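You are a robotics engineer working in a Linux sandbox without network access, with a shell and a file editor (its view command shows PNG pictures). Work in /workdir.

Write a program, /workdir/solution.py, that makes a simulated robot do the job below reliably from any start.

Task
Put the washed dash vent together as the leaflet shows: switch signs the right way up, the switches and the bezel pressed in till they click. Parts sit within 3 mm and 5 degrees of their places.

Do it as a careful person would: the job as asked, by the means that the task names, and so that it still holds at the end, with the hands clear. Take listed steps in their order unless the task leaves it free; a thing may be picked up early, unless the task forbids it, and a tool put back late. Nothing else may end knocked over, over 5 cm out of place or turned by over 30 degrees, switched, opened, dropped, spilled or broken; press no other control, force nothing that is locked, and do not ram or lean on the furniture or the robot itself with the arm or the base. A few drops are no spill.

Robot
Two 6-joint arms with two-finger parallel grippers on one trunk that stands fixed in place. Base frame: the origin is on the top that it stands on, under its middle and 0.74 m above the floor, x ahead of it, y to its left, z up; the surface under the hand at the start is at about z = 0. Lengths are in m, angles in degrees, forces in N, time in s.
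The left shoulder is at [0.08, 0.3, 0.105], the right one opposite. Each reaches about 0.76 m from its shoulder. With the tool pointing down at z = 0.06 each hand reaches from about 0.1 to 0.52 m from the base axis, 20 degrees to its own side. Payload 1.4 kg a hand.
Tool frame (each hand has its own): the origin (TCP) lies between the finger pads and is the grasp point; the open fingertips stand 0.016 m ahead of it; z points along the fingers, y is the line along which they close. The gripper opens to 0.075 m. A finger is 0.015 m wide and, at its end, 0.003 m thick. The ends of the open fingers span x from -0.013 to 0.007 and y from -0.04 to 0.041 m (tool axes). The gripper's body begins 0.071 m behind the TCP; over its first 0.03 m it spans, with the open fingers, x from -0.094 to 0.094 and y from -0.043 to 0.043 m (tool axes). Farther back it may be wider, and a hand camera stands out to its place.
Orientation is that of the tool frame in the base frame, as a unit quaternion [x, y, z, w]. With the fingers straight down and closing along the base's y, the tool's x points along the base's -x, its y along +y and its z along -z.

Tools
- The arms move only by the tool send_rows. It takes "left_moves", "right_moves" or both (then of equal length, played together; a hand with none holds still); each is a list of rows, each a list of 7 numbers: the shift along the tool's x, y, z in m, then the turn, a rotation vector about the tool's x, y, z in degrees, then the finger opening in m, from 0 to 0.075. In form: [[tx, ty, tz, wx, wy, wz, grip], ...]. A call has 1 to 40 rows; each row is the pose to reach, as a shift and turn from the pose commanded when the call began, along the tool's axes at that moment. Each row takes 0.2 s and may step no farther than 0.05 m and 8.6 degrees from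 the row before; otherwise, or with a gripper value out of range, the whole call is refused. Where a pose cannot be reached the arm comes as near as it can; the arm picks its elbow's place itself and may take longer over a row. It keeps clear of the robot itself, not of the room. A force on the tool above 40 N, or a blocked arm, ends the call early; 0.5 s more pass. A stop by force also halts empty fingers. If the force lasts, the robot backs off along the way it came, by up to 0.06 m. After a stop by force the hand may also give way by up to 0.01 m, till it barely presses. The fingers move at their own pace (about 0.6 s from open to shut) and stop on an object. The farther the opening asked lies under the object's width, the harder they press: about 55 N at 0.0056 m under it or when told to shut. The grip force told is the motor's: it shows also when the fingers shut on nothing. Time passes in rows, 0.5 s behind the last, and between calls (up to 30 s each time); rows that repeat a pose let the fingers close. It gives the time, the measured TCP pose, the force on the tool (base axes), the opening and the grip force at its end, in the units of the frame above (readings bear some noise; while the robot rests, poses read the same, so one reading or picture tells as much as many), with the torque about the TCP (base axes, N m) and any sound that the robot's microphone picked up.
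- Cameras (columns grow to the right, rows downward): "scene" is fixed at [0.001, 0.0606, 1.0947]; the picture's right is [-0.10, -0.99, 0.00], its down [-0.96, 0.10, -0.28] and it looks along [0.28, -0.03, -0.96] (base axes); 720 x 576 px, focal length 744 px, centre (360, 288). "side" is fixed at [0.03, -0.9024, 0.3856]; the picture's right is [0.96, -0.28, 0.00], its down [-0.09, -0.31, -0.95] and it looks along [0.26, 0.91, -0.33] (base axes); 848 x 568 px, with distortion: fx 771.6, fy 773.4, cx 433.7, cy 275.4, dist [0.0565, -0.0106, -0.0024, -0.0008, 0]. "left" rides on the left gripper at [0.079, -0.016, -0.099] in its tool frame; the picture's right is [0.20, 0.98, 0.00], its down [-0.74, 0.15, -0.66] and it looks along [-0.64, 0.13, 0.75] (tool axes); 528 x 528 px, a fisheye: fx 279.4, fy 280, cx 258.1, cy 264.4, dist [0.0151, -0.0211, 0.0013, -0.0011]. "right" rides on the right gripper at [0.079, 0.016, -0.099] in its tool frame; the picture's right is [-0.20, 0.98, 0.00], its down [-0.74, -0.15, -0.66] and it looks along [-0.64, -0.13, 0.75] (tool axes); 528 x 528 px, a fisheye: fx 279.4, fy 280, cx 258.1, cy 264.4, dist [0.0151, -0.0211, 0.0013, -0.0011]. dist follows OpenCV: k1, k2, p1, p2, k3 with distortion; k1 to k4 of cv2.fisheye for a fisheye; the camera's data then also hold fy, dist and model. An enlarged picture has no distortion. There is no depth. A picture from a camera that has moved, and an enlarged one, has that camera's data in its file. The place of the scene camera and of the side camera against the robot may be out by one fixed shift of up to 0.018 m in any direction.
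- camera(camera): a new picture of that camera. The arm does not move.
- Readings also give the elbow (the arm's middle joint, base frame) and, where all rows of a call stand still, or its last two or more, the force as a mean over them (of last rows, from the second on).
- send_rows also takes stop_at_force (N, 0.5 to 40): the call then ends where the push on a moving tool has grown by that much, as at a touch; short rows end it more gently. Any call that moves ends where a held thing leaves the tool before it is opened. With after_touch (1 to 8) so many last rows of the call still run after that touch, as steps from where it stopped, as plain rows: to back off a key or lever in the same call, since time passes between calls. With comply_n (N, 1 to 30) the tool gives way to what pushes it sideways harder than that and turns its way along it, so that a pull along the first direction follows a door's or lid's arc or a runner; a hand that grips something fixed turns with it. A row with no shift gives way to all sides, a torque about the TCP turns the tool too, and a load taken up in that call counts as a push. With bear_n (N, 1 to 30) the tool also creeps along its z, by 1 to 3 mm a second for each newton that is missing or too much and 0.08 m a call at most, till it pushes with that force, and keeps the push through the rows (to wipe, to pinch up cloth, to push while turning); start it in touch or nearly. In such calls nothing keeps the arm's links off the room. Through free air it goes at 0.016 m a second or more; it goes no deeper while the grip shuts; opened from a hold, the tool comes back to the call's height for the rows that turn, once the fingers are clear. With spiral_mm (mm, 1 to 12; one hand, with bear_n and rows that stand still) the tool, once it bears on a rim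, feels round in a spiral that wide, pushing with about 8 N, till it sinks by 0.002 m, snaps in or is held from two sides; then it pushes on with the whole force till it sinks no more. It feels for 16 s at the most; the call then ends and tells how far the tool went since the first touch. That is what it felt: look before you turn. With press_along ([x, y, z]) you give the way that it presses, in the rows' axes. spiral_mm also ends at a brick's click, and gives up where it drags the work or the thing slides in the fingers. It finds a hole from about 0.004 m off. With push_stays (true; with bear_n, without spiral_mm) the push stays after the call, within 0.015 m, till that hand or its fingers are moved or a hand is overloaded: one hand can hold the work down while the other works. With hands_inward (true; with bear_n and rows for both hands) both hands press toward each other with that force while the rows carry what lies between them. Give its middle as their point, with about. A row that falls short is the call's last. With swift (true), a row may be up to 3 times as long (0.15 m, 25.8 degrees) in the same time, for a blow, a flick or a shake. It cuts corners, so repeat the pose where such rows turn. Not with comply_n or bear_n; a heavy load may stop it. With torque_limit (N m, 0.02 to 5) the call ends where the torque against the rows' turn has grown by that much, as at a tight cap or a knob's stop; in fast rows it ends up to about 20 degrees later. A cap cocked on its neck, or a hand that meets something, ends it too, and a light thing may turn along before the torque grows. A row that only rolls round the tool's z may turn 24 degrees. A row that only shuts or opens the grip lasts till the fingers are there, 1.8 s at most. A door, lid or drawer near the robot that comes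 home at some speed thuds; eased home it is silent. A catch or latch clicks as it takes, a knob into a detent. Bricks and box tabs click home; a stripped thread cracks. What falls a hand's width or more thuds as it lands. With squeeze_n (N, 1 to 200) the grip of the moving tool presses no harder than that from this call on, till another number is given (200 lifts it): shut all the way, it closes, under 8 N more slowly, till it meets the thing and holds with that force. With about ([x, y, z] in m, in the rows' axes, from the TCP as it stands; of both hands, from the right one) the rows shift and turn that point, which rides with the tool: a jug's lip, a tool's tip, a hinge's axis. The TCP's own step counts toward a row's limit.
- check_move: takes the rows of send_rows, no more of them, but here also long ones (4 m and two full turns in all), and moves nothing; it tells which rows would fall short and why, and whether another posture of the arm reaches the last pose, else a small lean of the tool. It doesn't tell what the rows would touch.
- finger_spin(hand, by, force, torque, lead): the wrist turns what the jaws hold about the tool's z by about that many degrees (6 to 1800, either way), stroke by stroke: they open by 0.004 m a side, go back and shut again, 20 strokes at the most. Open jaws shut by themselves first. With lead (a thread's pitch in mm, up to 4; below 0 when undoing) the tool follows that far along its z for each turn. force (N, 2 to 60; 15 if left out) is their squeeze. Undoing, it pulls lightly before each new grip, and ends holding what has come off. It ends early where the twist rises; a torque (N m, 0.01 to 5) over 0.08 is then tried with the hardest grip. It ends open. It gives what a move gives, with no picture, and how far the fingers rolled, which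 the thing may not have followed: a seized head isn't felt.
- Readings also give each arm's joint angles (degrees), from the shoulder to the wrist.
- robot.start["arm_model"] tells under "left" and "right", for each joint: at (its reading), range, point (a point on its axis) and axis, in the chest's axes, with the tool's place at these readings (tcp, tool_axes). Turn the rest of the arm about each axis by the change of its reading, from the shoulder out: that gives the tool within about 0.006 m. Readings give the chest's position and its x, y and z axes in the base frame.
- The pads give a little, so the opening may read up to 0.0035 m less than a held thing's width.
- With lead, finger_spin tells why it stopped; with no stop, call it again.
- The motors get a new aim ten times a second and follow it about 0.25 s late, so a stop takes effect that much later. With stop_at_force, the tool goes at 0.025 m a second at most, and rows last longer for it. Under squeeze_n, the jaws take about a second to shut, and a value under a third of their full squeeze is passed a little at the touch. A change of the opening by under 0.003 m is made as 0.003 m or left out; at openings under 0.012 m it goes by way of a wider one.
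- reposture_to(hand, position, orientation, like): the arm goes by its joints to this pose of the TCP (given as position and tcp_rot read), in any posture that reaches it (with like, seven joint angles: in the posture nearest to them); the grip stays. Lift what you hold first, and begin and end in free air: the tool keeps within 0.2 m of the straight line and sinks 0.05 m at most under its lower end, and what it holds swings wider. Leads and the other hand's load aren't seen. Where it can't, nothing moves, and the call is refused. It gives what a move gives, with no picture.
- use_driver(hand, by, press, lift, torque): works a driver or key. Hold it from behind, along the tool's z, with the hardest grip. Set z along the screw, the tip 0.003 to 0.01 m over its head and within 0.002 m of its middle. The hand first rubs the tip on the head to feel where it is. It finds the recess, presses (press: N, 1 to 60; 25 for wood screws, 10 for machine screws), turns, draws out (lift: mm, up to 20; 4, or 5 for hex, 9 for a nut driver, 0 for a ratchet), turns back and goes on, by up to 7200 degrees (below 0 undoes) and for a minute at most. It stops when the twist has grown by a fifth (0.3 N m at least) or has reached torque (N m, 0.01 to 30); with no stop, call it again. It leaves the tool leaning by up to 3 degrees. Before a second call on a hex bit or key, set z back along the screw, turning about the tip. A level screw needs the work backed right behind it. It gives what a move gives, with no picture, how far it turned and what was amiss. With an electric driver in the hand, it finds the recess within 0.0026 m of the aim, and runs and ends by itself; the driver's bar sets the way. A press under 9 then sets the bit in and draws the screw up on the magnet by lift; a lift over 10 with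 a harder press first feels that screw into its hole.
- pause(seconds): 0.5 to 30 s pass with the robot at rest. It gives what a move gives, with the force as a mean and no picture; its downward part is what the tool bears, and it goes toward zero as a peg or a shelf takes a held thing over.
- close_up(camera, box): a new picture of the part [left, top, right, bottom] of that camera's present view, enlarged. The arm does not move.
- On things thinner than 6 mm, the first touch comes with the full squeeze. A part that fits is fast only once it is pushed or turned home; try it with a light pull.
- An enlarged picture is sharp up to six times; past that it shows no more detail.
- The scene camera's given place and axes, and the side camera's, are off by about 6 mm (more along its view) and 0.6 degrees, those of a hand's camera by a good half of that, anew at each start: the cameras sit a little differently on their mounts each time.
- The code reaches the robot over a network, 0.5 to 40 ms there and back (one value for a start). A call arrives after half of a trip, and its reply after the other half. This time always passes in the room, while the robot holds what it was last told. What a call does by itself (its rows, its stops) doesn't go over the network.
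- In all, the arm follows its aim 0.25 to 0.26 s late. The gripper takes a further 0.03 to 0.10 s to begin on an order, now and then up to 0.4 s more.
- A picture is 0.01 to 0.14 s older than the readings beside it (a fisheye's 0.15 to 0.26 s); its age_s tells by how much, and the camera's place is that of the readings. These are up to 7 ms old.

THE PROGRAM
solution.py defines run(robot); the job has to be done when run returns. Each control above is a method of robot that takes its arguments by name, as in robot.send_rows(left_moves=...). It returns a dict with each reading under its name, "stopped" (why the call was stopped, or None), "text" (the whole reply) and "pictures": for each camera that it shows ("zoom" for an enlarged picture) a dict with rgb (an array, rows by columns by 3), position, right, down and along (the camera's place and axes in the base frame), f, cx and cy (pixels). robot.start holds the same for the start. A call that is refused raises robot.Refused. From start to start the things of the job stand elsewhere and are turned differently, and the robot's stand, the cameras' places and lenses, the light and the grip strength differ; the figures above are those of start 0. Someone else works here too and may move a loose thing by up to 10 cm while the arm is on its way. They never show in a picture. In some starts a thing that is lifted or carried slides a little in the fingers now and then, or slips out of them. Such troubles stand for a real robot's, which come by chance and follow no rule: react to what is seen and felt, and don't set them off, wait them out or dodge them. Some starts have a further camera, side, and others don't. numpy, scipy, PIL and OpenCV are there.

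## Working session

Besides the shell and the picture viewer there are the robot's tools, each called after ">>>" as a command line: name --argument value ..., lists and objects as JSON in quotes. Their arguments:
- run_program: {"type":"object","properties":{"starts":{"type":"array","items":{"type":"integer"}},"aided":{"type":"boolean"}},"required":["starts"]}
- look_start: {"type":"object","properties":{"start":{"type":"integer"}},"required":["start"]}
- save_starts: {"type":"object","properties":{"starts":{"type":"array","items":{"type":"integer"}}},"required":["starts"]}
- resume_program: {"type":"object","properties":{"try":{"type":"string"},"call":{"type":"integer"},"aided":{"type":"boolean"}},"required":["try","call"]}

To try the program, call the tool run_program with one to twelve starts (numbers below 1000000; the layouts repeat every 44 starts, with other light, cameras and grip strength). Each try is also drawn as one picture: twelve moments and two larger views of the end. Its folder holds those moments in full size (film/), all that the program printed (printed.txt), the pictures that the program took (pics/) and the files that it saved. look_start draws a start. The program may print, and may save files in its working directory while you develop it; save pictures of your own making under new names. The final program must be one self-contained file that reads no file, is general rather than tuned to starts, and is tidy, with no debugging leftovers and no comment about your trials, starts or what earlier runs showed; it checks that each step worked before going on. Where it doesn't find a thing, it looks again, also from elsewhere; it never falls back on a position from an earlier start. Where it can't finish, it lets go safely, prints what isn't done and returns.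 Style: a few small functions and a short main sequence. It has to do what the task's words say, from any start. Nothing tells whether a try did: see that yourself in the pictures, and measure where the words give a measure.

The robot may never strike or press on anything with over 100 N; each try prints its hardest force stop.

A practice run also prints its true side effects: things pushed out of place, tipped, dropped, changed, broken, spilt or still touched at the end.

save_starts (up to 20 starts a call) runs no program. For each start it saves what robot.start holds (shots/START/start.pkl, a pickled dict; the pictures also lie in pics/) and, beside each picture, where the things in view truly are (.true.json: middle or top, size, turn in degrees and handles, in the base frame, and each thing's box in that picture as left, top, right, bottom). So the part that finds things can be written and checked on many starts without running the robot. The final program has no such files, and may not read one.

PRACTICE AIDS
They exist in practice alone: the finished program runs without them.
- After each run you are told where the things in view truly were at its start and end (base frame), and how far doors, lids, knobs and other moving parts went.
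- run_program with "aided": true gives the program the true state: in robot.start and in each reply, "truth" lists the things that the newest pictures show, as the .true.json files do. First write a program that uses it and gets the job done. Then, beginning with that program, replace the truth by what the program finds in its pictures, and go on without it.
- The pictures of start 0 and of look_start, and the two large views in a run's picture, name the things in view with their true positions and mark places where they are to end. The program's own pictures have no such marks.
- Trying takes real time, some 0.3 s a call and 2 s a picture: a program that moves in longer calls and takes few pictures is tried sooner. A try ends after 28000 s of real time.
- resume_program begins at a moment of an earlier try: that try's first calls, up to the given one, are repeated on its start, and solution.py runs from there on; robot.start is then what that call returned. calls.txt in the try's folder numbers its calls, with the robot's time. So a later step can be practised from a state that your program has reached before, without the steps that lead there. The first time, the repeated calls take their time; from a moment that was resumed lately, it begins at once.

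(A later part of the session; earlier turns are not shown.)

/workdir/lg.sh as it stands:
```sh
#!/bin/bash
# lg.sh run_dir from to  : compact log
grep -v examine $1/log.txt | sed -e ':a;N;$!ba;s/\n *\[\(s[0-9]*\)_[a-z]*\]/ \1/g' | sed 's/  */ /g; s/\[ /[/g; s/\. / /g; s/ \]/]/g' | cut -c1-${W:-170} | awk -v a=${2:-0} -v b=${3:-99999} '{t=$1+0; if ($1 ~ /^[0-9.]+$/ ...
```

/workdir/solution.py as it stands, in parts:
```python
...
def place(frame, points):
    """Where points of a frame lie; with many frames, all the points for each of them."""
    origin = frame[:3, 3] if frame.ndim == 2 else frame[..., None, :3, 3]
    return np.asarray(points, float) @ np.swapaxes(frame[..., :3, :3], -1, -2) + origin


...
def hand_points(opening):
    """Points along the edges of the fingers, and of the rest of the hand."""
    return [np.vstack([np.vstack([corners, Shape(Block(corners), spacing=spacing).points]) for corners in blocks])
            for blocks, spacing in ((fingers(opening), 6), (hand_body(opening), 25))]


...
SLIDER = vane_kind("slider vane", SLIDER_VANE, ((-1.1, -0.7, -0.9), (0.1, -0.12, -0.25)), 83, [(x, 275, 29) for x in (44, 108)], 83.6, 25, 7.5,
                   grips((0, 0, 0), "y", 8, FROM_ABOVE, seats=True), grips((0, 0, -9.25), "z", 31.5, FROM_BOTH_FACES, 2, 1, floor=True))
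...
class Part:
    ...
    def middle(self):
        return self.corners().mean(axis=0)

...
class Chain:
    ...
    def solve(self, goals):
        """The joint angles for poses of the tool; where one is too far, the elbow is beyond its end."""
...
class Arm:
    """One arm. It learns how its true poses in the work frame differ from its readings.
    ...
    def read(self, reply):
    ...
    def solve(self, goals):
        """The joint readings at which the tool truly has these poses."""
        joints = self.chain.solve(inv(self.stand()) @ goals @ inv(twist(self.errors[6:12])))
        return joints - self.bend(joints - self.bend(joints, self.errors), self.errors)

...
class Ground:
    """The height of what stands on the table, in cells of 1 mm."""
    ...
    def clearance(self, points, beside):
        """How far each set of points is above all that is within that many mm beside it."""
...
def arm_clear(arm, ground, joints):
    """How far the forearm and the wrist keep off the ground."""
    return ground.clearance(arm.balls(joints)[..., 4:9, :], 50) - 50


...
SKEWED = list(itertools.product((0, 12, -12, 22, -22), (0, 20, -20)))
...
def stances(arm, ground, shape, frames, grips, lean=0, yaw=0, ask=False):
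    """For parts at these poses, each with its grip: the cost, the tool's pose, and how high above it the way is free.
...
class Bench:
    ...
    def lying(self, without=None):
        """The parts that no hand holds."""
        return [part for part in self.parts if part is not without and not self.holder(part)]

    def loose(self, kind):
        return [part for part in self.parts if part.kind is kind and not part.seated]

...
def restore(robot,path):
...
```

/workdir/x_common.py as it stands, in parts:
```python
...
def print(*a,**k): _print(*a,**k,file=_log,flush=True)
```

```bash
cd /workdir && cat src/c_parts.py; cat x_dev.py | head -120
```

```text
# ---------------------------------------------------------------- the vent
# The work frame lies on the table under the housing's middle, with y along the housing.

TOP, RACK_TOP = 68.0, 12.0


def unseen(corners):
    block = Block(corners)
    block.edges = []
    return block


def housing_top():
    holes = [oblong(x, 0, 18, 22) for x in (-27, 0, 27)]
    for side in (1, -1):
        holes += [notched(0, side * 67, 76, 86, (-19, 19), 8, (-23, 0, 23), 7, 4.6),
                  notched(0, side * 131, 34, 11, (), 0, (0,), 5, 5.6),
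                  circle(36, side * 131, 3.35), circle(-36, side * 131, 3.35)]
    return Plate(oblong(0, 0, 100, 294, 6), holes, TOP, 0)


def racks():
    pockets = [oblong(165, y, 19, 23) for y in (-327, -275, -223)] + [oblong(115, y, 26, 10.4) for y in (-300, -250)]
    return [Plate(oblong(60, 275, 210, 116, 3), [oblong(x, 275, 5.4, 85.2) for x in (44, 108)], RACK_TOP, 0),
            Plate(oblong(69.8, -275, 244.4, 160, 3), pockets, RACK_TOP, 0)]


HOUSING = Shape(housing_top(), spacing=1.5)
RACKS = Shape(*racks(), spacing=2)
FIXTURES = Shape(*HOUSING.solids, *RACKS.solids, Plate(oblong(0, 0, 116, 339.6, 2), [], 7, 0),
                 unseen(box(99, 293, (0, TOP - 0.3))), unseen(box(50, 335, (0, 27))), spacing=2)

SURROUNDS = Shape(*HOUSING.solids, *RACKS.solids, unseen(box(116, 340, (0, 7))), unseen(box((500, 540), 1800, (0, 1000))),
                  *(unseen(box(50, (side * 147, side * 168), (0, 27))) for side in (1, -1)))
TRUNK = Shape(unseen(box((-300, -10), 44, (0, 1000))),
              *(unseen([(x, y, z) for x, y in circle(*ring) for z in (0, top)])
                for *ring, top in ((0, 0, 52, 50), (0, 0, 40, 110), (60, 300, 40, 150), (60, -300, 40, 150))),
              *(unseen(box((24, 96), (y - 100, y + 100), (0, 2))) for y in (300, -300)))
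LEAFLET = Shape(Plate(oblong(150, 0, 300, 423), [], 0, -3), spacing=4)
LEANING = turn(y=-60)
LEAFLET_STAND = Shape(*(unseen(box((x - 3, 200), 425, (0, 12 + min(x + 10, 150) * 1.74))) for x in range(0, 150, 10)))


def bevelled(x, y, low, high, bevel):
    sizes = np.array([x, y, high - low]) - 2 * bevel * (1 - np.eye(3))
    return Block(np.vstack([box(*size) for size in sizes]) + (0, 0, (low + high) / 2))


def vane(length, height, span, *knob):
    """A vane along x, with its origin on the middle of its upper edge and a tab at each end."""
    return Shape(bevelled(length, 4, -height, 0, 0.9), Block(box(span, 3.6, (13 - height, 21 - height))), *knob)


def drum(sides, *sizes):
    """A round body along y, from the radius and the length of each of its steps."""
    return Block([(x, y, z) for radius, length in sizes for y in (-length / 2, length / 2) for x, z in circle(0, 0, radius, sides)])


def bezel():
    holes = [oblong(0, 0, 79.6, 27.5)]
    for side in (1, -1):
        holes += [oblong(0, side * 67, 73.4, 87.9), oblong(0, side * 131, 30.2, 12.6)]
    return Shape(Plate(oblong(0, 0, 110, 302, 8), holes, 0, -17), spacing=2)


def switch(*sign):
    """A switch, with its origin on its cap and x up its sign. Each outline of the sign is given by its left half."""
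    outlines = [half + [(x, -y) for x, y in half[::-1] if y] for half in sign]
    return Shape(Block(np.vstack([box(24, 26, (-12, -1.5)), box(22, 24, (-12, 0))])), Block(box(17.2, 21.2, (-28, -11))),
                 *(Plate(outline, [], 0.05, 0) for outline in outlines), spacing=0.8)


SHORT_VANE = vane(73.6, 23, 90)
LONG_VANE = vane(83.6, 25, 98)
SLIDER_VANE = Shape(bevelled(21.6, 8, -7.5, 6.5, 1.1), *LONG_VANE.solids)
WHEEL = Shape(drum(24, (14.9, 7.4), (14.1, 9)), drum(12, (2.4, 18.4)), spacing=0.8)
HAZARD = switch([(8.3, 0), (-7.35, 9.5)], [(2.95, 0), (-4.8, 5.1)])
DEMISTER = switch([(7.4, 5.85), (-2.45, 9.4), (-2.45, 4.45), (2.9, 4.45), (2.9, 2.45), (-2.45, 2.45), (-2.45, 1), (2.9, 1)],
                  [(-3.1, 1), (-8.1, 1)])
LOCK = switch([(8, 0), (7.3, 2), (5.3, 3.5), (2.6, 4.05), (1.7, 4.05), (1.7, 6.2), (-7.75, 6.2)],
              [(6.5, 0), (5.9, 1.3), (4.3, 2.25), (1.7, 2.5)])
BEZEL = bezel()


# ---------------------------------------------------------------- the hand, in its tool frame

PINCH = 11.0    # parts are gripped this far ahead of the TCP, 5 mm short of the fingertips


def fingers(opening):
    """Both fingers, as blocks between sections (z, x from, x to, inner face, outer face)."""
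    sections = (16, -4.8, 6.1, 0, 2.9), (-11.4, -25.5, 6.3, 0, 7.5), (-50, -61.7, 8, 3.2, 22.1)
    return [np.vstack([box((x0, x1), side * (opening / 2 + np.array([inner, outer])), (z, z))
                       for z, x0, x1, inner, outer in pair]) for side in (1, -1) for pair in zip(sections, sections[1:])]


def palm(opening, front=-50):
    return box((-94, 14), 2 * max(45, opening / 2 + 28), (-95, front))


def hand_body(opening):
    """The fingers' roots, their slide, its motor, the camera and the camera's stalk."""
    roots = np.vstack([box((-62, 8), opening + 45, (-50, -50)), box((-94, 12), opening + 56, (-71, -62))])
    return [roots, palm(opening, -71), box((-76, -12), 62, (-175, -95)), box((74, 106), 66, (-126, -95)), box((-12, 80), 40, (-135, -108))]


@functools.cache
def hand_shape(opening):
    return Shape(*map(unseen, fingers(opening) + [palm(opening)]))


@functools.cache
def hand_points(opening):
    """Points along the edges of the fingers, and of the rest of the hand."""
    return [np.vstack([np.vstack([corners, Shape(Block(corners), spacing=spacing).points]) for corners in blocks])
            for blocks, spacing in ((fingers(opening), 6), (hand_body(opening), 25))]


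# ---------------------------------------------------------------- the kinds of parts

GRIP = np.dtype([("pose", float, (4, 4)), ("width", float), ("price", float), ("seats", bool), ("floor", bool)])
FROM_ABOVE, ALL_ROUND = range(-50, 51, 10), range(0, 360, 10)
FROM_BOTH_FACES = [*range(-40, 41, 10), *range(140, 221, 10)]
ONE_WAY, EITHER_WAY, EVERY_WAY, ACROSS = yaws([0]), yaws((0, 180)), yaws(ALL_ROUND), turn(z=90)


def grips(at, across, width, pitches, short=0.0, price=0.0, seats=False, floor=False):
    """Poses of the tool that close along a part's axis, on a point or that far short of it.

    Some can seat the part, and some need the fingertips on the floor.
    """
    axis = {"x": turn(z=90), "y": np.eye(4), "z": turn(x=90)}[across]
    return np.array([(shift(*at) @ axis @ turn(y=180 + pitch) @ turn(z=flip) @ shift(z=-PINCH - short), width, price, seats, floor)
                     for pitch in pitches for flip in (0, 180)], GRIP)


def resting(shape, tilt):
    """The pose of a shape that lies on the table, so tilted, with its middle over the origin."""
    corners = place(tilt, shape.corners)
    return shift(*-(corners.max(axis=0) + corners.min(axis=0))[:2] / 2, -corners[:, 2].min()) @ tilt


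class Kind:
    """What is known of a kind of part.

    tint bounds its first solid's colour against the table's: brightness, red over green, green over blue.
    tilts are the ways it can lie, of which the first so many are steady, and homes its places in the racks.
    twins are the turns that leave it as it is, and guises those that leave its outline so.
    travel is how far it goes down from the mouth of its place; push is the opening of the fingers that press it home.
    """

    def __init__(self, name, shape, tint, tilts, steady, homes, grip_sets, travel, twins=EITHER_WAY, guises=ONE_WAY, push=None):
        self.name, self.shape, self.tint, self.homes = name, shape, np.array(tint), homes
        self.travel, self.twins, self.guises, self.push = travel, np.array(twins), guises, push
        self.rests, self.grips = np.array([resting(shape, tilt) for tilt in tilts]), np.concatenate(grip_sets)
        self.steady = (self.rests[:steady, None] @ self.twins[:2]).reshape(-1, 4, 4)
        self.radius = norm(shape.corners[:, :2], axis=1).max()
        self.yaws, self.leeway = yaws(np.arange(0, 360, min(10, 250 / self.radius))), max(16, self.radius / 3.2)
        self.fitting = {}

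    def matches(self, tints):
        return ((tints > self.tint[0]) & (tints < self.tint[1])).all(axis=-1)

    def twin(self, frame, like):
        """That twin of a pose which is turned most like another pose."""
        twins = frame @ self.twins
        return twins[norm(gap(like, twins)[:, 3:], axis=1).argmin()]


def vane_kind(name, shape, tint, lying, homes, length, height, travel, *grip_sets):
    """A vane can also be taken near an end, by its faces or its edges, or by a tab with the hand leaning over the blade."""
    for end in (1, -1):
        tab = grips((end * (length / 2 + 8.2), 0, 17 - height), "z", 8, FROM_BOTH_FACES, 3, 4, floor=True)
        grip_sets += (tab[(end * tab["pose"][:, 0, 0] < 0) & (end * tab["pose"][:, 0, 2] > -0.2)],
                      grips((end * 28, 0, -height / 2), "z", height, FROM_BOTH_FACES, 3, 0.5, floor=True),
                      grips((end * 28, 0, -5.5), "y", 4, FROM_ABOVE, price=1.5))
    return Kind(name, shape, tint, [turn(x=lying), turn()], 1, [shift(*home) @ ACROSS for home in homes], grip_sets, travel)


def switch_kind(name, shape, tint, pocket):
    tilts = [turn(), turn(x=76), turn(x=-76), turn(y=76), turn(y=-76), turn(x=180)]
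    grip_sets = [grips((0, 0, -4.5), "y", 26, FROM_ABOVE, seats=True), grips((0, 0, -5.5), "y", 26, range(60, 301, 10)),
                 grips((0, 0, -5.5), "x", 24, ALL_ROUND), grips((0, 0, -22), "x", 17.2, range(130, 231, 10), price=0.5)]
    return Kind(name, shape, tint, tilts, 6, [shift(165, pocket, 30)], grip_sets, 15, ONE_WAY, yaws((0, 90, 180, 270)), push=0)


DARK, PALE = ((-1.9, -0.12, -0.14), (-0.6, 0.12, 0.1)), ((-0.5, -0.07, -0.1), (0.6, 0.07, 0.07))
BLADE_GRIPS = grips((0, 0, -5.5), "y", 4, FROM_ABOVE, seats=True)
SHORT = vane_kind("short vane", SHORT_VANE, DARK, 90, [(x, -275, 27) for x in (-30, 2, 34, 66)], 73.6, 23, 35.2, BLADE_GRIPS)
LONG = vane_kind("long vane", LONG_VANE, PALE, 90, [(x, 275, 29) for x in (-20, 12, 76, 140)], 83.6, 25, 7.5, BLADE_GRIPS)
SLIDER = vane_kind("slider vane", SLIDER_VANE, ((-1.1, -0.7, -0.9), (0.1, -0.12, -0.25)), 83, [(x, 275, 29) for x in (44, 108)], 83.6, 25, 7.5,
                   grips((0, 0, 0), "y", 8, FROM_ABOVE, seats=True), grips((0, 0, -9.25), "z", 31.5, FROM_BOTH_FACES, 2, 1, floor=True))
THUMBWHEEL = Kind("thumbwheel", WHEEL, PALE, [turn(), turn(x=64), turn(x=90)], 1, [shift(115, y, 19) for y in (-300, -250)],
                  [grips((0, 0, 0), "y", 9, ALL_ROUND, 9.5, seats=True), grips((0, 0, 0), "x", 28, ALL_ROUND, price=1)], 21,
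                  [turn(y=roll) @ way for roll in ALL_ROUND for way in EITHER_WAY])
HAZARD_SWITCH = switch_kind("hazard switch", HAZARD, ((-1.5, 0.75, -0.4), (-0.1, 1.9, 0.08)), -275)
DEMISTER_SWITCH = switch_kind("demister switch", DEMISTER, ((-1.1, 0.1, 0.66), (0, 0.42, 2.4)), -327)
LOCK_SWITCH = switch_kind("lock switch", LOCK, DARK, -223)
FRONT = Kind("bezel", BEZEL, ((-1.3, 0.3, 0), (-0.1, 0.8, 0.45)), [turn()], 1, [],
             [grips((x, 0, 0), "y", 46, range(-30, 31, 10), seats=True) for x in (-11.5, 11.5)], 9.5, push=36)
KINDS = {FRONT: 1, SLIDER: 2, HAZARD_SWITCH: 1, DEMISTER_SWITCH: 1, SHORT: 4, LOCK_SWITCH: 1, LONG: 4, THUMBWHEEL: 2}


class Part:
    """A part and where it was last seen. It is sighted once it is known which way it lies, and seated once it is home."""

    def __init__(self, kind, frame):
        self.kind, self.shape, self.frame, self.score = kind, kind.shape, frame, 0.0
        self.sighted, self.seated, self.tries = False, False, 0

    def corners(self):
        return place(self.frame, self.shape.corners)

    def middle(self):
        return self.corners().mean(axis=0)

    def holds(self, point):
        """Whether a point lies in the part, or nearly."""
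        return any(solid.depth(place(inv(self.frame), [point]))[0] > -5 for solid in self.shape.solids)

    def at_home(self):
        return any(norm((self.frame - home)[:3, 3]) < 3 for home in self.kind.homes)

    def on_housing(self):
        return (abs(self.middle()[:2]) < (50, 147)).all()

    def is_near(self, frame, distance, angle):
        off = gap(self.kind.twin(frame, self.frame), self.frame)
        return norm(off[:3]) < distance and norm(off[3:]) < angle

    def move(self, frame):
        self.frame = self.kind.twin(frame, self.frame)
import os, time, pickle, sys, traceback
np.set_printoptions(precision=1, suppress=True, linewidth=200)
_log=open('log.txt','w'); _clock=[0.0]; _t0=time.time(); _truth=[[]]; _W=[None]; _n=[0]
def note(*a): print('%6.1f'%_clock[0],*a,file=_log,flush=True)
sys.stderr=_log
ALL=[SHORT]*4+[SLIDER]*2+[LONG]*4+[THUMBWHEEL]*2+[HAZARD_SWITCH,DEMISTER_SWITCH,LOCK_SWITCH,FRONT]
class Spy:
    def __init__(s,robot):
        s.robot,s.start,s.Refused=robot,robot.start,robot.Refused; _truth[0]=T=robot.start.get('truth',[])
        for nm,dy,ds in (('short vane',275,(-30,2,34,66)),('long vane',-275,(-20,12,76,140))):
            for t in T:
                if t['name']==nm and t['tilt']==0 and _W[0] is None:
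                    c=np.array(t['centre'])*1000; xs=[c[0]-d for d in ds if abs((c[0]-d-20+25)%50-25)<1.5 and 200<c[0]-d<330]
                    if xs: _W[0]=np.array([xs[0],c[1]+dy,0])
    def __getattr__(s,name):
        def call(**k):
            r=getattr(s.robot,name)(**k); _n[0]+=1; _clock[0]=r.get('clock',_clock[0])
            if r.get('truth') and r.get('pictures'): _truth[0]=r['truth']
            if name=='send_rows':
                extra={a:b for a,b in k.items() if 'moves' not in a}
                if r['stopped'] or 'bear_n' in extra or any(w in r['text'] for w in ('click','thud','sound','heard')):
                    note('   CALL',_n[0],extra and list(extra),r['stopped'],'|',' / '.join(l[:260] for l in r['text'].splitlines() if not l.startswith(('left_','right_','chest','clock','truth')))[:500])
            return r
        return call
def true_of(part,frame=None):
    if _W[0] is None: return None
    frame=part.frame if frame is None else frame; cs=part.shape.corners; mid=place(frame,(cs.max(0)+cs.min(0))/2)
    T=[t for t in _truth[0] if t['name'].endswith(part.kind.name) and 'centre' in t]
    if not T: return None
    t=min(T,key=lambda t:norm(np.array(t['centre'])*1000-_W[0]-mid)); c=np.array(t['centre'])*1000-_W[0]
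    return dict(centre=c,err=mid-c,tilt=t['tilt'],yaw=t['yaw'],mytilt=np.degrees(np.arccos(np.clip(frame[2,2],-1,1))))
def vs(part,frame=None):
    t=true_of(part,frame)
    return '' if t is None else 'TRUE %s err %s tilt %d/%d yaw %d'%(t['centre'].round(),t['err'],t['tilt'],t['mytilt'],t['yaw'])
def _draw(pic, items, others=()):
    im=np.clip(255*(pic.rgb[:,:,::-1]/255.)**0.7,0,255).astype(np.uint8).copy()
    for k,(shape,frame) in enumerate(items):
        for u in pic.edges_of(shape,frame,others,most=250)[1]:
            cv2.circle(im,(int(round(u[0]*16)),int(round(u[1]*16))),10,[(0,255,0),(255,0,255)][k%2],-1,cv2.LINE_AA,4)
    return im
_snaps=[0]
def _name(shape):
    for k,v in globals().items():
        if v is shape: return k
def snap(name,pic,items,others=(),**keep):
    _snaps[0]+=1; tag='s%03d_%s'%(_snaps[0],name); print('         [%s]'%tag,file=_log,flush=True)
    cv2.imwrite(tag+'.jpg',_draw(pic,items,others))
    if keep: pickle.dump(dict(keep,png=cv2.imencode('.png',pic.rgb)[1],blocked=cv2.imencode('.png',pic.blocked)[1],focal=pic.focal,centre=pic.centre,fisheye=pic.fisheye,
        items=[(_name(s),f) for s,f in items],others=[(_name(s),f) for s,f in others if _name(s)],truth=_truth[0],W=_W[0]),open(tag+'.pkl','wb'))
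def _flat(o):
    if isinstance(o,(Kind,Shape)): return ('G',_name(o))
    if isinstance(o,Spy): return ('S',)
    return None
def keep(bench):
    memo={}
    def enc(o):
        if _flat(o): return _flat(o)
        if isinstance(o,list): return ('L',[enc(x) for x in o])
        if isinstance(o,tuple): return ('T',[enc(x) for x in o])
        if type(o).__name__ in ('Bench','Arm','Chain','Part','SceneCamera','Picture','Fit'):
            if id(o) in memo: return ('R',id(o))
            memo[id(o)]=1; return ('O',type(o).__name__,id(o),{k:enc(v) for k,v in o.__dict__.items() if k not in('maps','reply')})
        return ('V',o)
    pickle.dump((enc(bench),_W[0]),open('state_%d.pkl'%_n[0],'wb')); note('state',_n[0])
def restore(robot,path):
    memo={}
    def dec(e):
        if e[0]=='G': return globals()[e[1]]
        if e[0]=='S': return robot
        if e[0]=='L': return [dec(x) for x in e[1]]
        if e[0]=='T': return tuple(dec(x) for x in e[1])
        if e[0]=='R': return memo[e[1]]
        if e[0]=='V': return e[1]
        o=memo[e[2]]=object.__new__(globals()[e[1]]); o.__dict__.update({k:dec(v) for k,v in e[3].items()}); e[1]=='Picture' and setattr(o,'maps',{}); return o
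    e,_W[0]=pickle.load(open(path,'rb')); _n[0]=int(path.split('_')[-1][:-4]); b=dec(e)
    b.__dict__.setdefault('dropped',False); b.watcher=None
    return b
```

```bash
cd /workdir && cat src/f_arm.py; ls runs/048_start61 | head -30; W=200 ./lg.sh runs/048_start61 0 100000 | tail -60
```

```text
# ---------------------------------------------------------------- an arm

BAND = np.array([0.33, 0.65, 0.68, 0.45, 0.33, 0.42])       # how far friction lets each joint rest from its aim
SHAKE = np.array([0.6, 1.0, -1.1, 0.8, 0.5, 0.8])           # a swing that frees each joint
PLAY = np.array([0.35, 0.1, 0.1, 0.1, 0.2, 0.2])            # the share of that lag that the link adds to its motor's
LOCAL = np.array([0.15, 0.12, 0.15, 0.2, 0.2, 0.25])        # joint errors that hold only near one posture
FIRST_DOUBT = spread(15, 15, 4, 0.6, 0.6, 1, 2, 2, 2, 0.4, 0.4, 0.4, 1, 1, 1, 2, 2, 2.5, 0.01, 0.1, 0.15, 0.3, 0.3, 0.01, *LOCAL)
BALLS = np.array([55, 45, 45, 60, 40, 40, 45, 40, 45, 45, 75, 35, 25, 35])


class Setback(Exception):
    """A step did not come out as it should."""


class Arm:
    """One arm. It learns how its true poses in the work frame differ from its readings.

    errors holds the base's and the tool's offsets, the joints' offsets, their give under weight, and local errors.
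    """

    def __init__(self, robot, side):
        start = robot.start
        self.robot, self.side, self.sign = robot, side, 1 if side == "left" else -1
        self.load, self.hold, self.play = None, None, 0.0     # the part in hand, its grip, and how far that may be off
        self.mounted, self.clicked, self.shunned = 0.0, False, []
        self.chain = Chain(start["arm_model"][side],
                           pose(np.array(start["chest position"]) * 1000, np.array(start["chest axes"]).T))
        self.read(start)
        self.aim, self.grip, self.base = self.joints.copy(), 75.0, np.eye(4)
        self.wide = Picture(start["pictures"][side])
        self.mount = inv(self.chain.forward(self.joints)) @ self.wide.pose
        self.mount[:3, 3] = 79, np.copysign(16.3, self.mount[1, 3]), -99.8
        self.errors = np.r_[np.zeros(18), 0, 0.05, 0.1, 0.8, 0.6, 0, np.zeros(6)]
        self.doubt = FIRST_DOUBT.copy()

    def read(self, reply):
        joints = np.array(reply[self.side + "_joint angles"])[self.chain.used]
        told = pose(np.array(reply[self.side + "_position"]) * 1000,
                    Rotation.from_quat(reply[self.side + "_tcp_rot"]).as_matrix())
        tool = self.chain.forward(joints)
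        slopes = gap(tool, self.chain.forward(joints + 0.01 * np.eye(6))) / 0.01
        self.joints = joints + np.linalg.solve(slopes @ slopes.T + 1.5 * np.eye(6), slopes @ gap(tool, told))
        self.opening, self.reply = reply[self.side + "_opening"] * 1000, reply
        self.clicked |= any(sound in str(reply.get("heard")) for sound in ("snap", "click"))
        self.force = np.array(reply.get(self.side + "_mean force", reply[self.side + "_ft_force"]))

    def bend(self, joints, errors):
        return errors[..., 12:18] + errors[..., 18:24] * self.chain.loads(joints) + errors[..., 24:]

    def tool_at(self, joints, errors=None):
        errors = self.errors if errors is None else errors
        chain = self.chain.forward(joints + self.bend(joints, errors))
        return twist(errors[..., :6]) @ self.base @ chain @ twist(errors[..., 6:12])

    def tool(self, errors=None):
        return self.tool_at(self.joints - PLAY * np.clip(self.aim - self.joints, -2 * BAND, 2 * BAND), errors)

    def eye(self):
        return self.tool() @ self.mount

    def solve(self, goals):
        """The joint readings at which the tool truly has these poses."""
        joints = self.chain.solve(inv(self.stand()) @ goals @ inv(twist(self.errors[6:12])))
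        return joints - self.bend(joints - self.bend(joints, self.errors), self.errors)

    def stand(self):
        """The base's pose in the work frame."""
        return twist(self.errors[:6]) @ self.base

    def balls(self, joints):
        """Centres of balls that cover the arm and its hand, of the sizes in BALLS."""
        shoulder, elbow, bend, wrist = np.moveaxis(self.chain.hinges(self.chain.links(joints))[0][..., 1:5, :], -2, 0)
        motor = (self.chain.links(joints)[..., 3, :, :] @ np.r_[self.chain.points[4] - (45, 0, 0), 1])[..., :3]
        bones = np.stack([*np.linspace(shoulder, elbow, 4), *np.linspace(elbow, bend, 4)[1:], wrist, motor], axis=-2)
        hand = place(self.tool_at(joints), [(-45, 0, -125), (-40, 0, -65), (-10, 0, -10), (40, 0, -120), (90, 0, -110)])
        return np.concatenate([place(self.stand(), bones), hand], axis=-2)

    def eye_slopes(self):
        """How the work frame, as the camera sees it, moves with each of the errors."""
        nudged = self.tool(self.errors + 0.01 * np.eye(len(self.errors))) @ self.mount
        return gap(inv(self.eye()), inv(nudged)).T / 0.01

    def doubt_at(self, frame):
        """The covariance of where the camera should see a pose of the work frame."""
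        slopes = carry(frame) @ self.eye_slopes()
        return slopes @ self.doubt @ slopes.T

    def learn(self, fit):
        """Takes in a fit of the fixtures."""
        slopes = self.eye_slopes()
        self.doubt = inv(inv(self.doubt) + slopes.T @ fit.knowledge @ slopes)
        self.errors = self.errors + self.doubt @ slopes.T @ fit.knowledge @ gap(inv(self.eye()), fit.frame)

    def look(self, points=None, masked=True):
        """A picture of the hand's camera: the whole view, or enlarged round these points of the work frame."""
        if points is None:
            picture = Picture(self.robot.camera(camera=self.side)["pictures"][self.side])
        else:
            picture = enlarged(self.robot, self.side, self.wide, place(inv(self.eye()), points))
        for corners in fingers(self.opening) + [palm(self.opening)] if masked else ():
            picture.block(place(inv(self.mount), corners), 0.8)
        return picture

    def find_mount(self):
        """Finds where the camera sits on the hand, from where it sees the fingers."""
        outline = Shape(*map(Block, fingers(self.opening)))
        outline.sharp[:] = False
        outline.one[outline.points[:, 2] < -49] = outline.two[outline.points[:, 2] < -49] = 0
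        picture = self.look(place(self.tool(), box(10, self.opening + 30, (-40, 25))), masked=False)
        guesses = [shift(z=nearer) @ inv(self.mount) for nearer in range(-16, 17, 4)]
        fit = search_edges(picture, outline, guesses, 70, told_in(inv(self.mount), spread(8, 8, 8, 0.3, 0.3, 0.3)), scale=2, tries=8)
        note("mount", self.side, "%.2f" % fit.support, inv(fit.frame)[:3, 3])
        if fit.support > max(self.mounted, 0.55):
            self.mount, self.mounted = inv(fit.frame), fit.support

    def rows(self, path):
        steps = gap(self.chain.forward(self.aim), self.chain.forward(np.array(path))) / (1000, 1000, 1000, 1, 1, 1)
        return [[*step, self.grip / 1000] for step in steps.tolist()]

    def meets_body(self, joints):
        """Whether the robot would stop short of a posture to keep clear of itself."""
        rows = np.array(self.rows(np.linspace(self.aim, joints, 11)[1:]))
        for before, row in zip(rows[:, 3:6], rows[1:, 3:6]):
            row -= 360 * unit(row) * (norm(row - before) > 180)
        text = self.robot.check_move(**{self.side + "_moves": rows.tolist()})["text"]
        return "no clear posture" in text and "other arm" not in text

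    def send(self, path, **options):
        """Runs the aim through these joint angles and tells why it stopped, if it did."""
        before = self.joints
        for first in range(0, len(path), 40):
            piece = path[first:first + 40]
            self.read(self.robot.send_rows(**{self.side + "_moves": self.rows(piece)}, **options))
            self.aim, stopped = np.array(piece[-1]), self.reply["stopped"]
            if stopped and "blocked" in stopped and np.abs(self.aim - self.joints).max() < 1.5:
                self.aim, stopped = self.joints.copy(), None
            if stopped or "out of reach" in self.reply["text"]:
                note("   short", self.reply["stopped"], self.joints, self.aim)
                self.aim = self.joints.copy()
                break
        kept = np.exp(-0.01 - norm(self.joints - before) / 60)
        scale = np.r_[np.ones(24), np.full(6, kept)]
        self.errors, self.doubt = self.errors * scale, self.doubt * np.outer(scale, scale)
        self.doubt[24:, 24:] += np.diag(LOCAL ** 2 * (1 - kept ** 2))
        return stopped

    def spaced(self, stops, longest=42.0):
        """Joint angles that lead through the stops, in steps of the tool of up to that many mm."""
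        path = []
        for start, stop in zip(stops, stops[1:]):
            tools = self.chain.forward(np.linspace(start, stop, 7))
            steps = 6 * gap(tools[:-1], tools[1:])
            count = int(np.maximum(norm(steps[:, :3], axis=1), 5.6 * norm(steps[:, 3:], axis=1)).max() / longest) + 1
            path += list(np.linspace(start, stop, count + 1)[1:])

    def travel(self, stops, longest=42.0):
        path = self.spaced([self.aim, *stops, stops[-1], stops[-1]], longest)
        for piece in np.array_split(path, len(path) // 41 + 1):
            stopped = self.send(piece)
            self.aim = np.clip(self.aim, self.joints - 1.5 * BAND, self.joints + 1.5 * BAND)
            if stopped or np.abs(piece[-1] - self.joints).max() > 5:
                raise Setback(f"the {self.side} arm fell short ({stopped})")

    def set_grip(self, opening, **options):
        self.grip = float(np.clip(opening, 0, 75))
        self.send([self.aim], **options)

    def glide(self, goal, step=6.0, band=BAND):
        """Goes straight to a pose, with each joint's aim ahead by what its friction takes."""
        way = gap(self.tool(), goal)
        count = int(max(norm(way[:3]), 2 * norm(way[3:])) / step) + 1
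        path = self.solve(self.tool() @ twist(np.outer(np.arange(1, count + 1) / count, way)))
        if self.chain.room(path).min() < 0.3:
            raise Setback(f"the {self.side} arm is at the end of its reach")
        path += band * np.clip((path - self.joints) / 0.25, -1, 1)
        if stopped := self.send(self.spaced([self.aim, *path, path[-1]])):
            raise Setback(f"the {self.side} arm was stopped ({stopped})")

    def reach(self, goal, step=6.0):
        """Glides to a pose, and again where it has come to rest off it, then with the lag that each joint has shown."""
        band = BAND
        for _ in range(3):
            self.glide(goal, step, band)
            note("    reach", gap(goal, self.tool()), "lag", (self.aim - self.joints) / BAND, "short", (self.solve(goal) - self.joints) / BAND)
            if norm(gap(goal, self.tool())[:3]) < 2:
                break
            band = np.clip((self.aim - self.joints) * np.sign(self.solve(goal) - self.joints), BAND, 2.2 * BAND)

    def settle(self, goal):
        """Comes to rest at a near pose with a dying swing, which friction can't hold short of it."""
        swing = self.solve(goal) + np.outer(np.r_[np.linspace(1.3, 0.3, 12) * (-1) ** np.arange(12), 0], SHAKE)
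        for _ in range(2):
            self.send(self.spaced([self.aim, *swing]))
            self.aim = self.joints.copy()
            if np.abs(gap(goal, self.tool())).max() < 1.5:
                break
calls.txt
film
film.png
log.txt
pics
printed.txt
s001_sight.jpg
s001_sight.pkl
s002_sight.jpg
s002_sight.pkl
s003_hold.jpg
s003_hold.pkl
s004_hold.jpg
s004_hold.pkl
s005_across.jpg
s005_across.pkl
s006_hold.jpg
s006_hold.pkl
s007_across.jpg
s007_across.pkl
s008_hold.jpg
s008_hold.pkl
s009_across.jpg
s009_across.pkl
s010_inspect.jpg
s010_inspect.pkl
s011_sight.jpg
s011_sight.pkl
s012_sight.jpg
s012_sight.pkl
 458.2 plan slider vane cost inf first inf
 458.2 SETBACK Setback('no grip gets the slider vane to its place') [('install', 1878), ('advance', 1846), ('next_step', 1836), ('plan', 1128)]
 463.6 plan slider vane cost inf first inf
 463.6 SETBACK Setback('no grip gets the slider vane to its place') [('install', 1878), ('advance', 1846), ('next_step', 1836), ('plan', 1128)]
 467.4 plan slider vane cost inf first inf
 467.4 SETBACK Setback('no grip gets the slider vane to its place') [('install', 1878), ('advance', 1846), ('next_step', 1836), ('plan', 1128)]
 470.6 plan slider vane cost inf first inf
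 470.6 SETBACK Setback('no grip gets the slider vane to its place') [('install', 1878), ('advance', 1846), ('next_step', 1836), ('plan', 1128)]
 481.1 survey [('beze', 160, -15, 17, 0.84), ('haza', 251, -283, 28, 0.8), ('demi', 320, -314, 28, 0.81), ('lock', 300, -214, 28, 0.78), ('long', 140, 275, 29, 1.6), ('long', 76, 275, 29, 1.59), ('lon
 498.5 locate left 0.89 0.86 500 [0.4 -0.5 0.3 0.2 0.1 -0.1]
 498.5 survey [('beze', 160, -15, 17, 0.84), ('haza', 251, -283, 28, 0.8), ('demi', 320, -314, 28, 0.81), ('lock', 300, -214, 28, 0.78), ('long', 140, 275, 29, 1.6), ('long', 76, 275, 29, 1.59), ('lon
 513.0 locate right 0.84 0.79 500 [0.6 0.3 0.1 -0.1 0.1 0.1]
 513.0 survey [('beze', 160, -15, 17, 0.84), ('haza', 251, -283, 28, 0.8), ('demi', 320, -314, 28, 0.81), ('lock', 300, -214, 28, 0.78), ('long', 140, 275, 29, 1.6), ('long', 76, 275, 29, 1.59), ('lon
 527.2 locate left 0.93 0.92 500 [-0.2 -0.1 0.3 0 0 0]
 527.2 survey [('beze', 160, -15, 17, 0.84), ('haza', 251, -283, 28, 0.8), ('demi', 320, -314, 28, 0.81), ('lock', 300, -214, 28, 0.78), ('long', 140, 275, 29, 1.6), ('long', 76, 275, 29, 1.59), ('lon
 530.6 locate left 0.91 0.18 34 [0 0 0 -0 -0 0.]
 530.6 sight any 0.68 0.66 first 0.67 0.65
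 530.6 sight slider vane 0.67 0.65 304 [-0.4 0.9 0.4 2 1.3 1.2] TRUE [232 245 4.] err [1.6 2.3 0.9] tilt 83/87 yaw 75 s058
 530.6 plan slider vane cost inf first inf
 530.6 SETBACK Setback('no grip gets the slider vane to its place') [('install', 1878), ('advance', 1846), ('next_step', 1836), ('plan', 1128)]
 535.0 plan slider vane cost inf first inf
 535.0 SETBACK Setback('no grip gets the slider vane to its place') [('install', 1878), ('advance', 1846), ('next_step', 1836), ('plan', 1128)]
 538.6 plan slider vane cost inf first inf
 538.6 SETBACK Setback('no grip gets the slider vane to its place') [('install', 1878), ('advance', 1846), ('next_step', 1836), ('plan', 1128)]
 541.7 plan slider vane cost inf first inf
 541.7 SETBACK Setback('no grip gets the slider vane to its place') [('install', 1878), ('advance', 1846), ('next_step', 1836), ('plan', 1128)]
 552.9 survey [('beze', 160, -15, 17, 0.83), ('haza', 251, -283, 28, 0.8), ('demi', 320, -314, 28, 0.8), ('lock', 300, -214, 28, 0.78), ('long', 140, 275, 29, 1.61), ('long', 76, 275, 29, 1.58), ('lon
 569.9 locate left 0.89 0.87 500 [0.3 -0 -0.4 -0 0 -0]
 569.9 survey [('beze', 160, -15, 17, 0.83), ('haza', 251, -283, 28, 0.8), ('demi', 320, -314, 28, 0.8), ('lock', 300, -214, 28, 0.78), ('long', 140, 275, 29, 1.61), ('long', 76, 275, 29, 1.58), ('lon
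 584.4 locate right 0.84 0.79 500 [0.2 0.6 0 -0.1 0 -0.1]
 584.4 survey [('beze', 160, -15, 17, 0.83), ('haza', 251, -283, 28, 0.8), ('demi', 320, -314, 28, 0.8), ('lock', 300, -214, 28, 0.78), ('long', 140, 275, 29, 1.61), ('long', 76, 275, 29, 1.58), ('lon
 598.4 locate left 0.85 0.83 500 [-0.2 -0.5 -0.7 0.1 -0.1 0]
 598.4 survey [('beze', 160, -15, 17, 0.83), ('haza', 251, -283, 28, 0.8), ('demi', 320, -314, 28, 0.8), ('lock', 300, -214, 28, 0.78), ('long', 140, 275, 29, 1.61), ('long', 76, 275, 29, 1.58), ('lon
 611.9 locate right 0.93 0.89 500 [-0.2 -0.6 -0.5 0 -0.1 -0]
 611.9 survey [('beze', 160, -15, 17, 0.83), ('haza', 251, -283, 28, 0.8), ('demi', 320, -314, 28, 0.8), ('lock', 300, -214, 28, 0.78), ('long', 140, 275, 29, 1.61), ('long', 76, 275, 29, 1.58), ('lon
 616.3 locate right 0.94 0.92 231 [-0.9 -0.7 -0.7 0.1 -0.2 0]
 616.3 sight any 0.62 0.59 first 0.62 0.58
 616.3 sight slider vane 0.62 0.58 316 [0 0.9 0.3 0.1 -0.9 -1.5] TRUE [232 245 4.] err [0.6 1.3 0] tilt 83/83 yaw 75 s059
 616.3 plan slider vane cost 21.2 first 9.0
 616.3 pick slider vane right [241.5 243.7 5] width 31.5 tool z [1.8 6 -7.8] (0, 0)
 621.5 locate right 0.93 0.88 276 [3.8 3.3 2.6 -0.6 0.6 0]
 621.5 sight any 0.55 0.53 first 0.57 0.45
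 621.5 sight slider vane 0.57 0.45 308 [-5.5 -3.5 0.6 -0.5 2.4 -2] TRUE [232 245 4.] err [-4.9 -2.6 1.1] tilt 83/83 yaw 75 s060
 621.5 SETBACK Setback('the right hand has no room at the slider vane') [('install', 1878), ('advance', 1848), ('pick', 1642), ('stance', 1593)]
 624.6 plan slider vane cost 17.5 first 8.7
 624.6 pick slider vane left [236 240.1 6.1] width 8.0 tool z [-1.7 -6.7 -7.2] (0, 0)
 646.4 locate wider 0.72 0.70
 646.4 locate left 0.72 0.70 500 [0.5 -0.8 0.1 0.1 -0.1 -0.1]
 646.4 sight any 0.66 0.53 first 0.57 0.55
 646.4 sight slider vane 0.57 0.55 314 [7.5 1.5 -2.4 -0.1 1.1 2.6] TRUE [232 245 4.] err [2.6 -1.3 -0.2] tilt 83/83 yaw 75 s061
 646.4 SETBACK Setback('the left hand has no room at the slider vane') [('install', 1878), ('advance', 1848), ('pick', 1642), ('stance', 1593)]
 655.2 plan slider vane cost 18.9 first 6.2
 655.2 pick slider vane left [243.5 241.7 4.8] width 25.0 tool z [-0.8 -3.5 -9.3] (0, 0)
 663.0 locate left 0.88 0.85 500 [0.8 1 1.1 -0.2 0.1 0.1]
 663.0 sight slider vane 0.76 0.71 309 [-2 1.8 -0.4 -1.2 -1.9 1.8] TRUE [232 245 4.] err [0.6 0.8 -0.1] tilt 83/82 yaw 75 s062
 663.0 SETBACK Setback('the left hand has no room at the slider vane') [('install', 1878), ('advance', 1848), ('pick', 1642), ('stance', 1593)]
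 665.1 plan slider vane cost inf first inf
 665.1 SETBACK Setback('no grip gets the slider vane to its place') [('install', 1878), ('advance', 1846), ('next_step', 1836), ('plan', 1128)]
 669.0 FAILED slider vane [0 -67.] real 940
 669.0 state 2189
```

View /workdir/runs/048_start61/film.png

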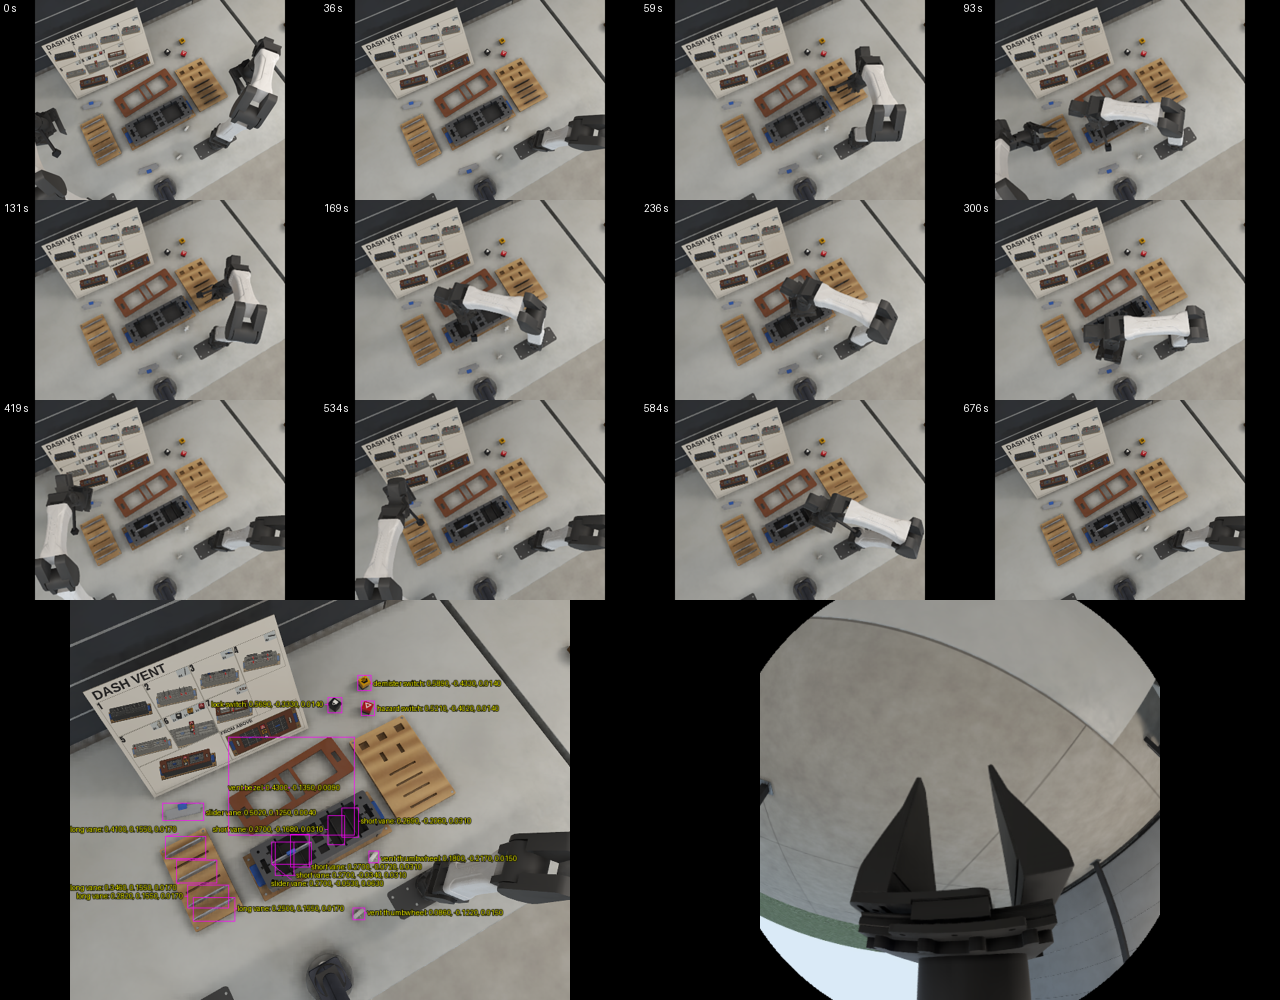

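```bash
cd /workdir && cat t57.py; ls runs/048_start61/film runs/048_start61/state*; ls runs/048_start61/pics | head -8; ls runs/048_start61/pics | grep scene | tail -3
```

```text
import sys; sys.argv=['x']
exec(open('solution.py').read().replace("sys.stderr=_log",""))
class R: 
    start={}; Refused=Exception
bench=restore(R(),'/workdir/runs/043_start44/state_3118.pkl')
Arm.meets_body=lambda s,p: False
part=bench.loose(THUMBWHEEL)[0]
part.frame=shift(-145,-284,15)@turn(z=-21)
print(part.frame[:3,3], part.frame[:3,1])
ground=bench.ground(part); G=part.kind.grips
for arm in bench.arms:
    out=[]
    for skew in SKEWED:
        c,t,l=stances(arm,ground,part.shape,np.repeat(part.frame[None],len(G),0),G,*skew)
        for i in np.flatnonzero(np.isfinite(c)):
            if t[i,2,2]<-0.5: out.append((c[i],skew,G[i]['width'],t[i,:3,2].round(2),arm.solve(t[i]).round(),l[i]))
    out.sort(key=lambda o:o[0]); print(arm.side,len(out))
    for o in out[:14]: print('  %.1f'%o[0],*o[1:])
runs/048_start61/state_1158.pkl
runs/048_start61/state_1561.pkl
runs/048_start61/state_1908.pkl
runs/048_start61/state_2066.pkl
runs/048_start61/state_2189.pkl
runs/048_start61/state_504.pkl

runs/048_start61/film:
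00_0s.png
01_36s.png
02_59s.png
03_93s.png
04_131s.png
05_169s.png
06_236s.png
07_300s.png
08_419s.png
09_534s.png
10_584s.png
11_676s.png
000_left.json
000_left.png
000_right.json
000_right.png
000_scene.json
000_scene.png
000_side.json
000_side.png
2147_scene.png
2185_scene.json
2185_scene.png
```

```bash
cd /workdir && cat > t59.py <<'E'
import sys; sys.argv=['x']
exec(open('solution.py').read().replace("sys.stderr=_log",""))
class R: 
    start={}; Refused=Exception
bench=restore(R(),'/workdir/runs/048_start61/state_2189.pkl')
Arm.meets_body=lambda s,p: False
part=bench.loose(SLIDER)[0]
print(part.frame, bench.leaflet, place(inv(bench.leaflet),part.middle()))
print('base',bench.base)
ground=bench.ground(part); G=part.kind.grips
nolf=Ground(bench.fixed[:2]+[(p.shape,p.frame) for p in bench.lying(part)])
for name,gr in (('all',ground),('no leaflet',nolf)):
  for arm in bench.arms:
    out=[]
    for skew in SKEWED:
        c,t,l=stances(arm,gr,part.shape,np.repeat(part.frame[None],len(G),0),G,*skew)
        ax=(part.frame@G['pose'])
        for i in np.flatnonzero(np.isfinite(c)):
            if ax[i,2,2]<-0.5 and abs(ax[i,2,1])<0.5:
                tips,body=(place(t[i],p) for p in hand_points(round(G[i]['width']+12)))
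                out.append((c[i],skew,G[i]['width'],G[i]['pose'][:3,3].round(),t[i,:3,2].round(2),arm.solve(t[i]).round(),l[i],'body cl',[round(float(ground.clearance(body,b)),1) for b in (0,2,4)],'arm',arm_clear(arm,ground,arm.solve(t[i])).round()))
    out.sort(key=lambda o:o[0]); print(name,arm.side,len(out))
    for o in out[:10]: print('  %.1f'%o[0],*o[1:])
E
python3 t59.py; grep -n "def leaflet" -A22 src/i_survey.py
```

```text
[[  0.3  -0.1   1.  241.5]
 [  1.    0.   -0.3 243.5]
 [  0.    1.    0.1   5.1]
 [  0.    0.    0.    1. ]] [[  1.    0.    0.  288. ]
 [ -0.    1.    0.   84.7]
 [  0.    0.    1.    0. ]
 [  0.    0.    0.    1. ]] [-58.7 158.5   4.2]
base [[   1.     0.     0.  -270.9]
 [  -0.     1.     0.   117.7]
 [   0.     0.     1.     0. ]
 [   0.     0.     0.     1. ]]
all left 0
all right 0
no leaflet left 0
no leaflet right 0
41:    def leaflet(self):
42-        """The pose of the leaflet's stand in the work frame."""
43-        guesses = [self.fit.frame @ shift(260, y, 2) @ turn(z=yaw) @ LEANING for y in (-30, 90) for yaw in range(-16, 17, 4)]
44-        return upright(self.eye() @ search_edges(self.wide, LEAFLET, guesses, 60, spread(50, 80, 50, 10, 5, 10), scale=2, tries=6).frame)
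45-
46-
47-class Overview:
48-    """A camera's whole view as a map of the table, in tints against the table's own."""
49-
50-    def __init__(self, camera):
51-        picture = camera.look()
52-        self.camera, self.zooms, self.back = camera, [], inv(camera.eye())
53-        self.open, self.level = None, None
54-        points = place(self.back, MAP)
55-        tints = np.log(picture.sample(picture.project(points))) @ TINTS
56-        self.shown = picture.inside(picture.project(points)) & (points[..., 2] > 50)
57-        near = tints[self.shown & (norm(MAP[..., :2] / (1, 2), axis=-1) < 300)]
58-        self.table = np.median(near[near[:, 0] >= np.median(near[:, 0])], axis=0)
59-        self.tints = tints - self.table
60-        levels = np.clip(self.tints * 50 + 150, 0, 255).astype(np.uint8)
61-        self.odd = np.minimum(norm(levels - cv2.medianBlur(levels, 13).astype(np.float32), axis=-1) / 8, 1) ** 2
62-
63-    def keep_to(self, region, bodies):
```

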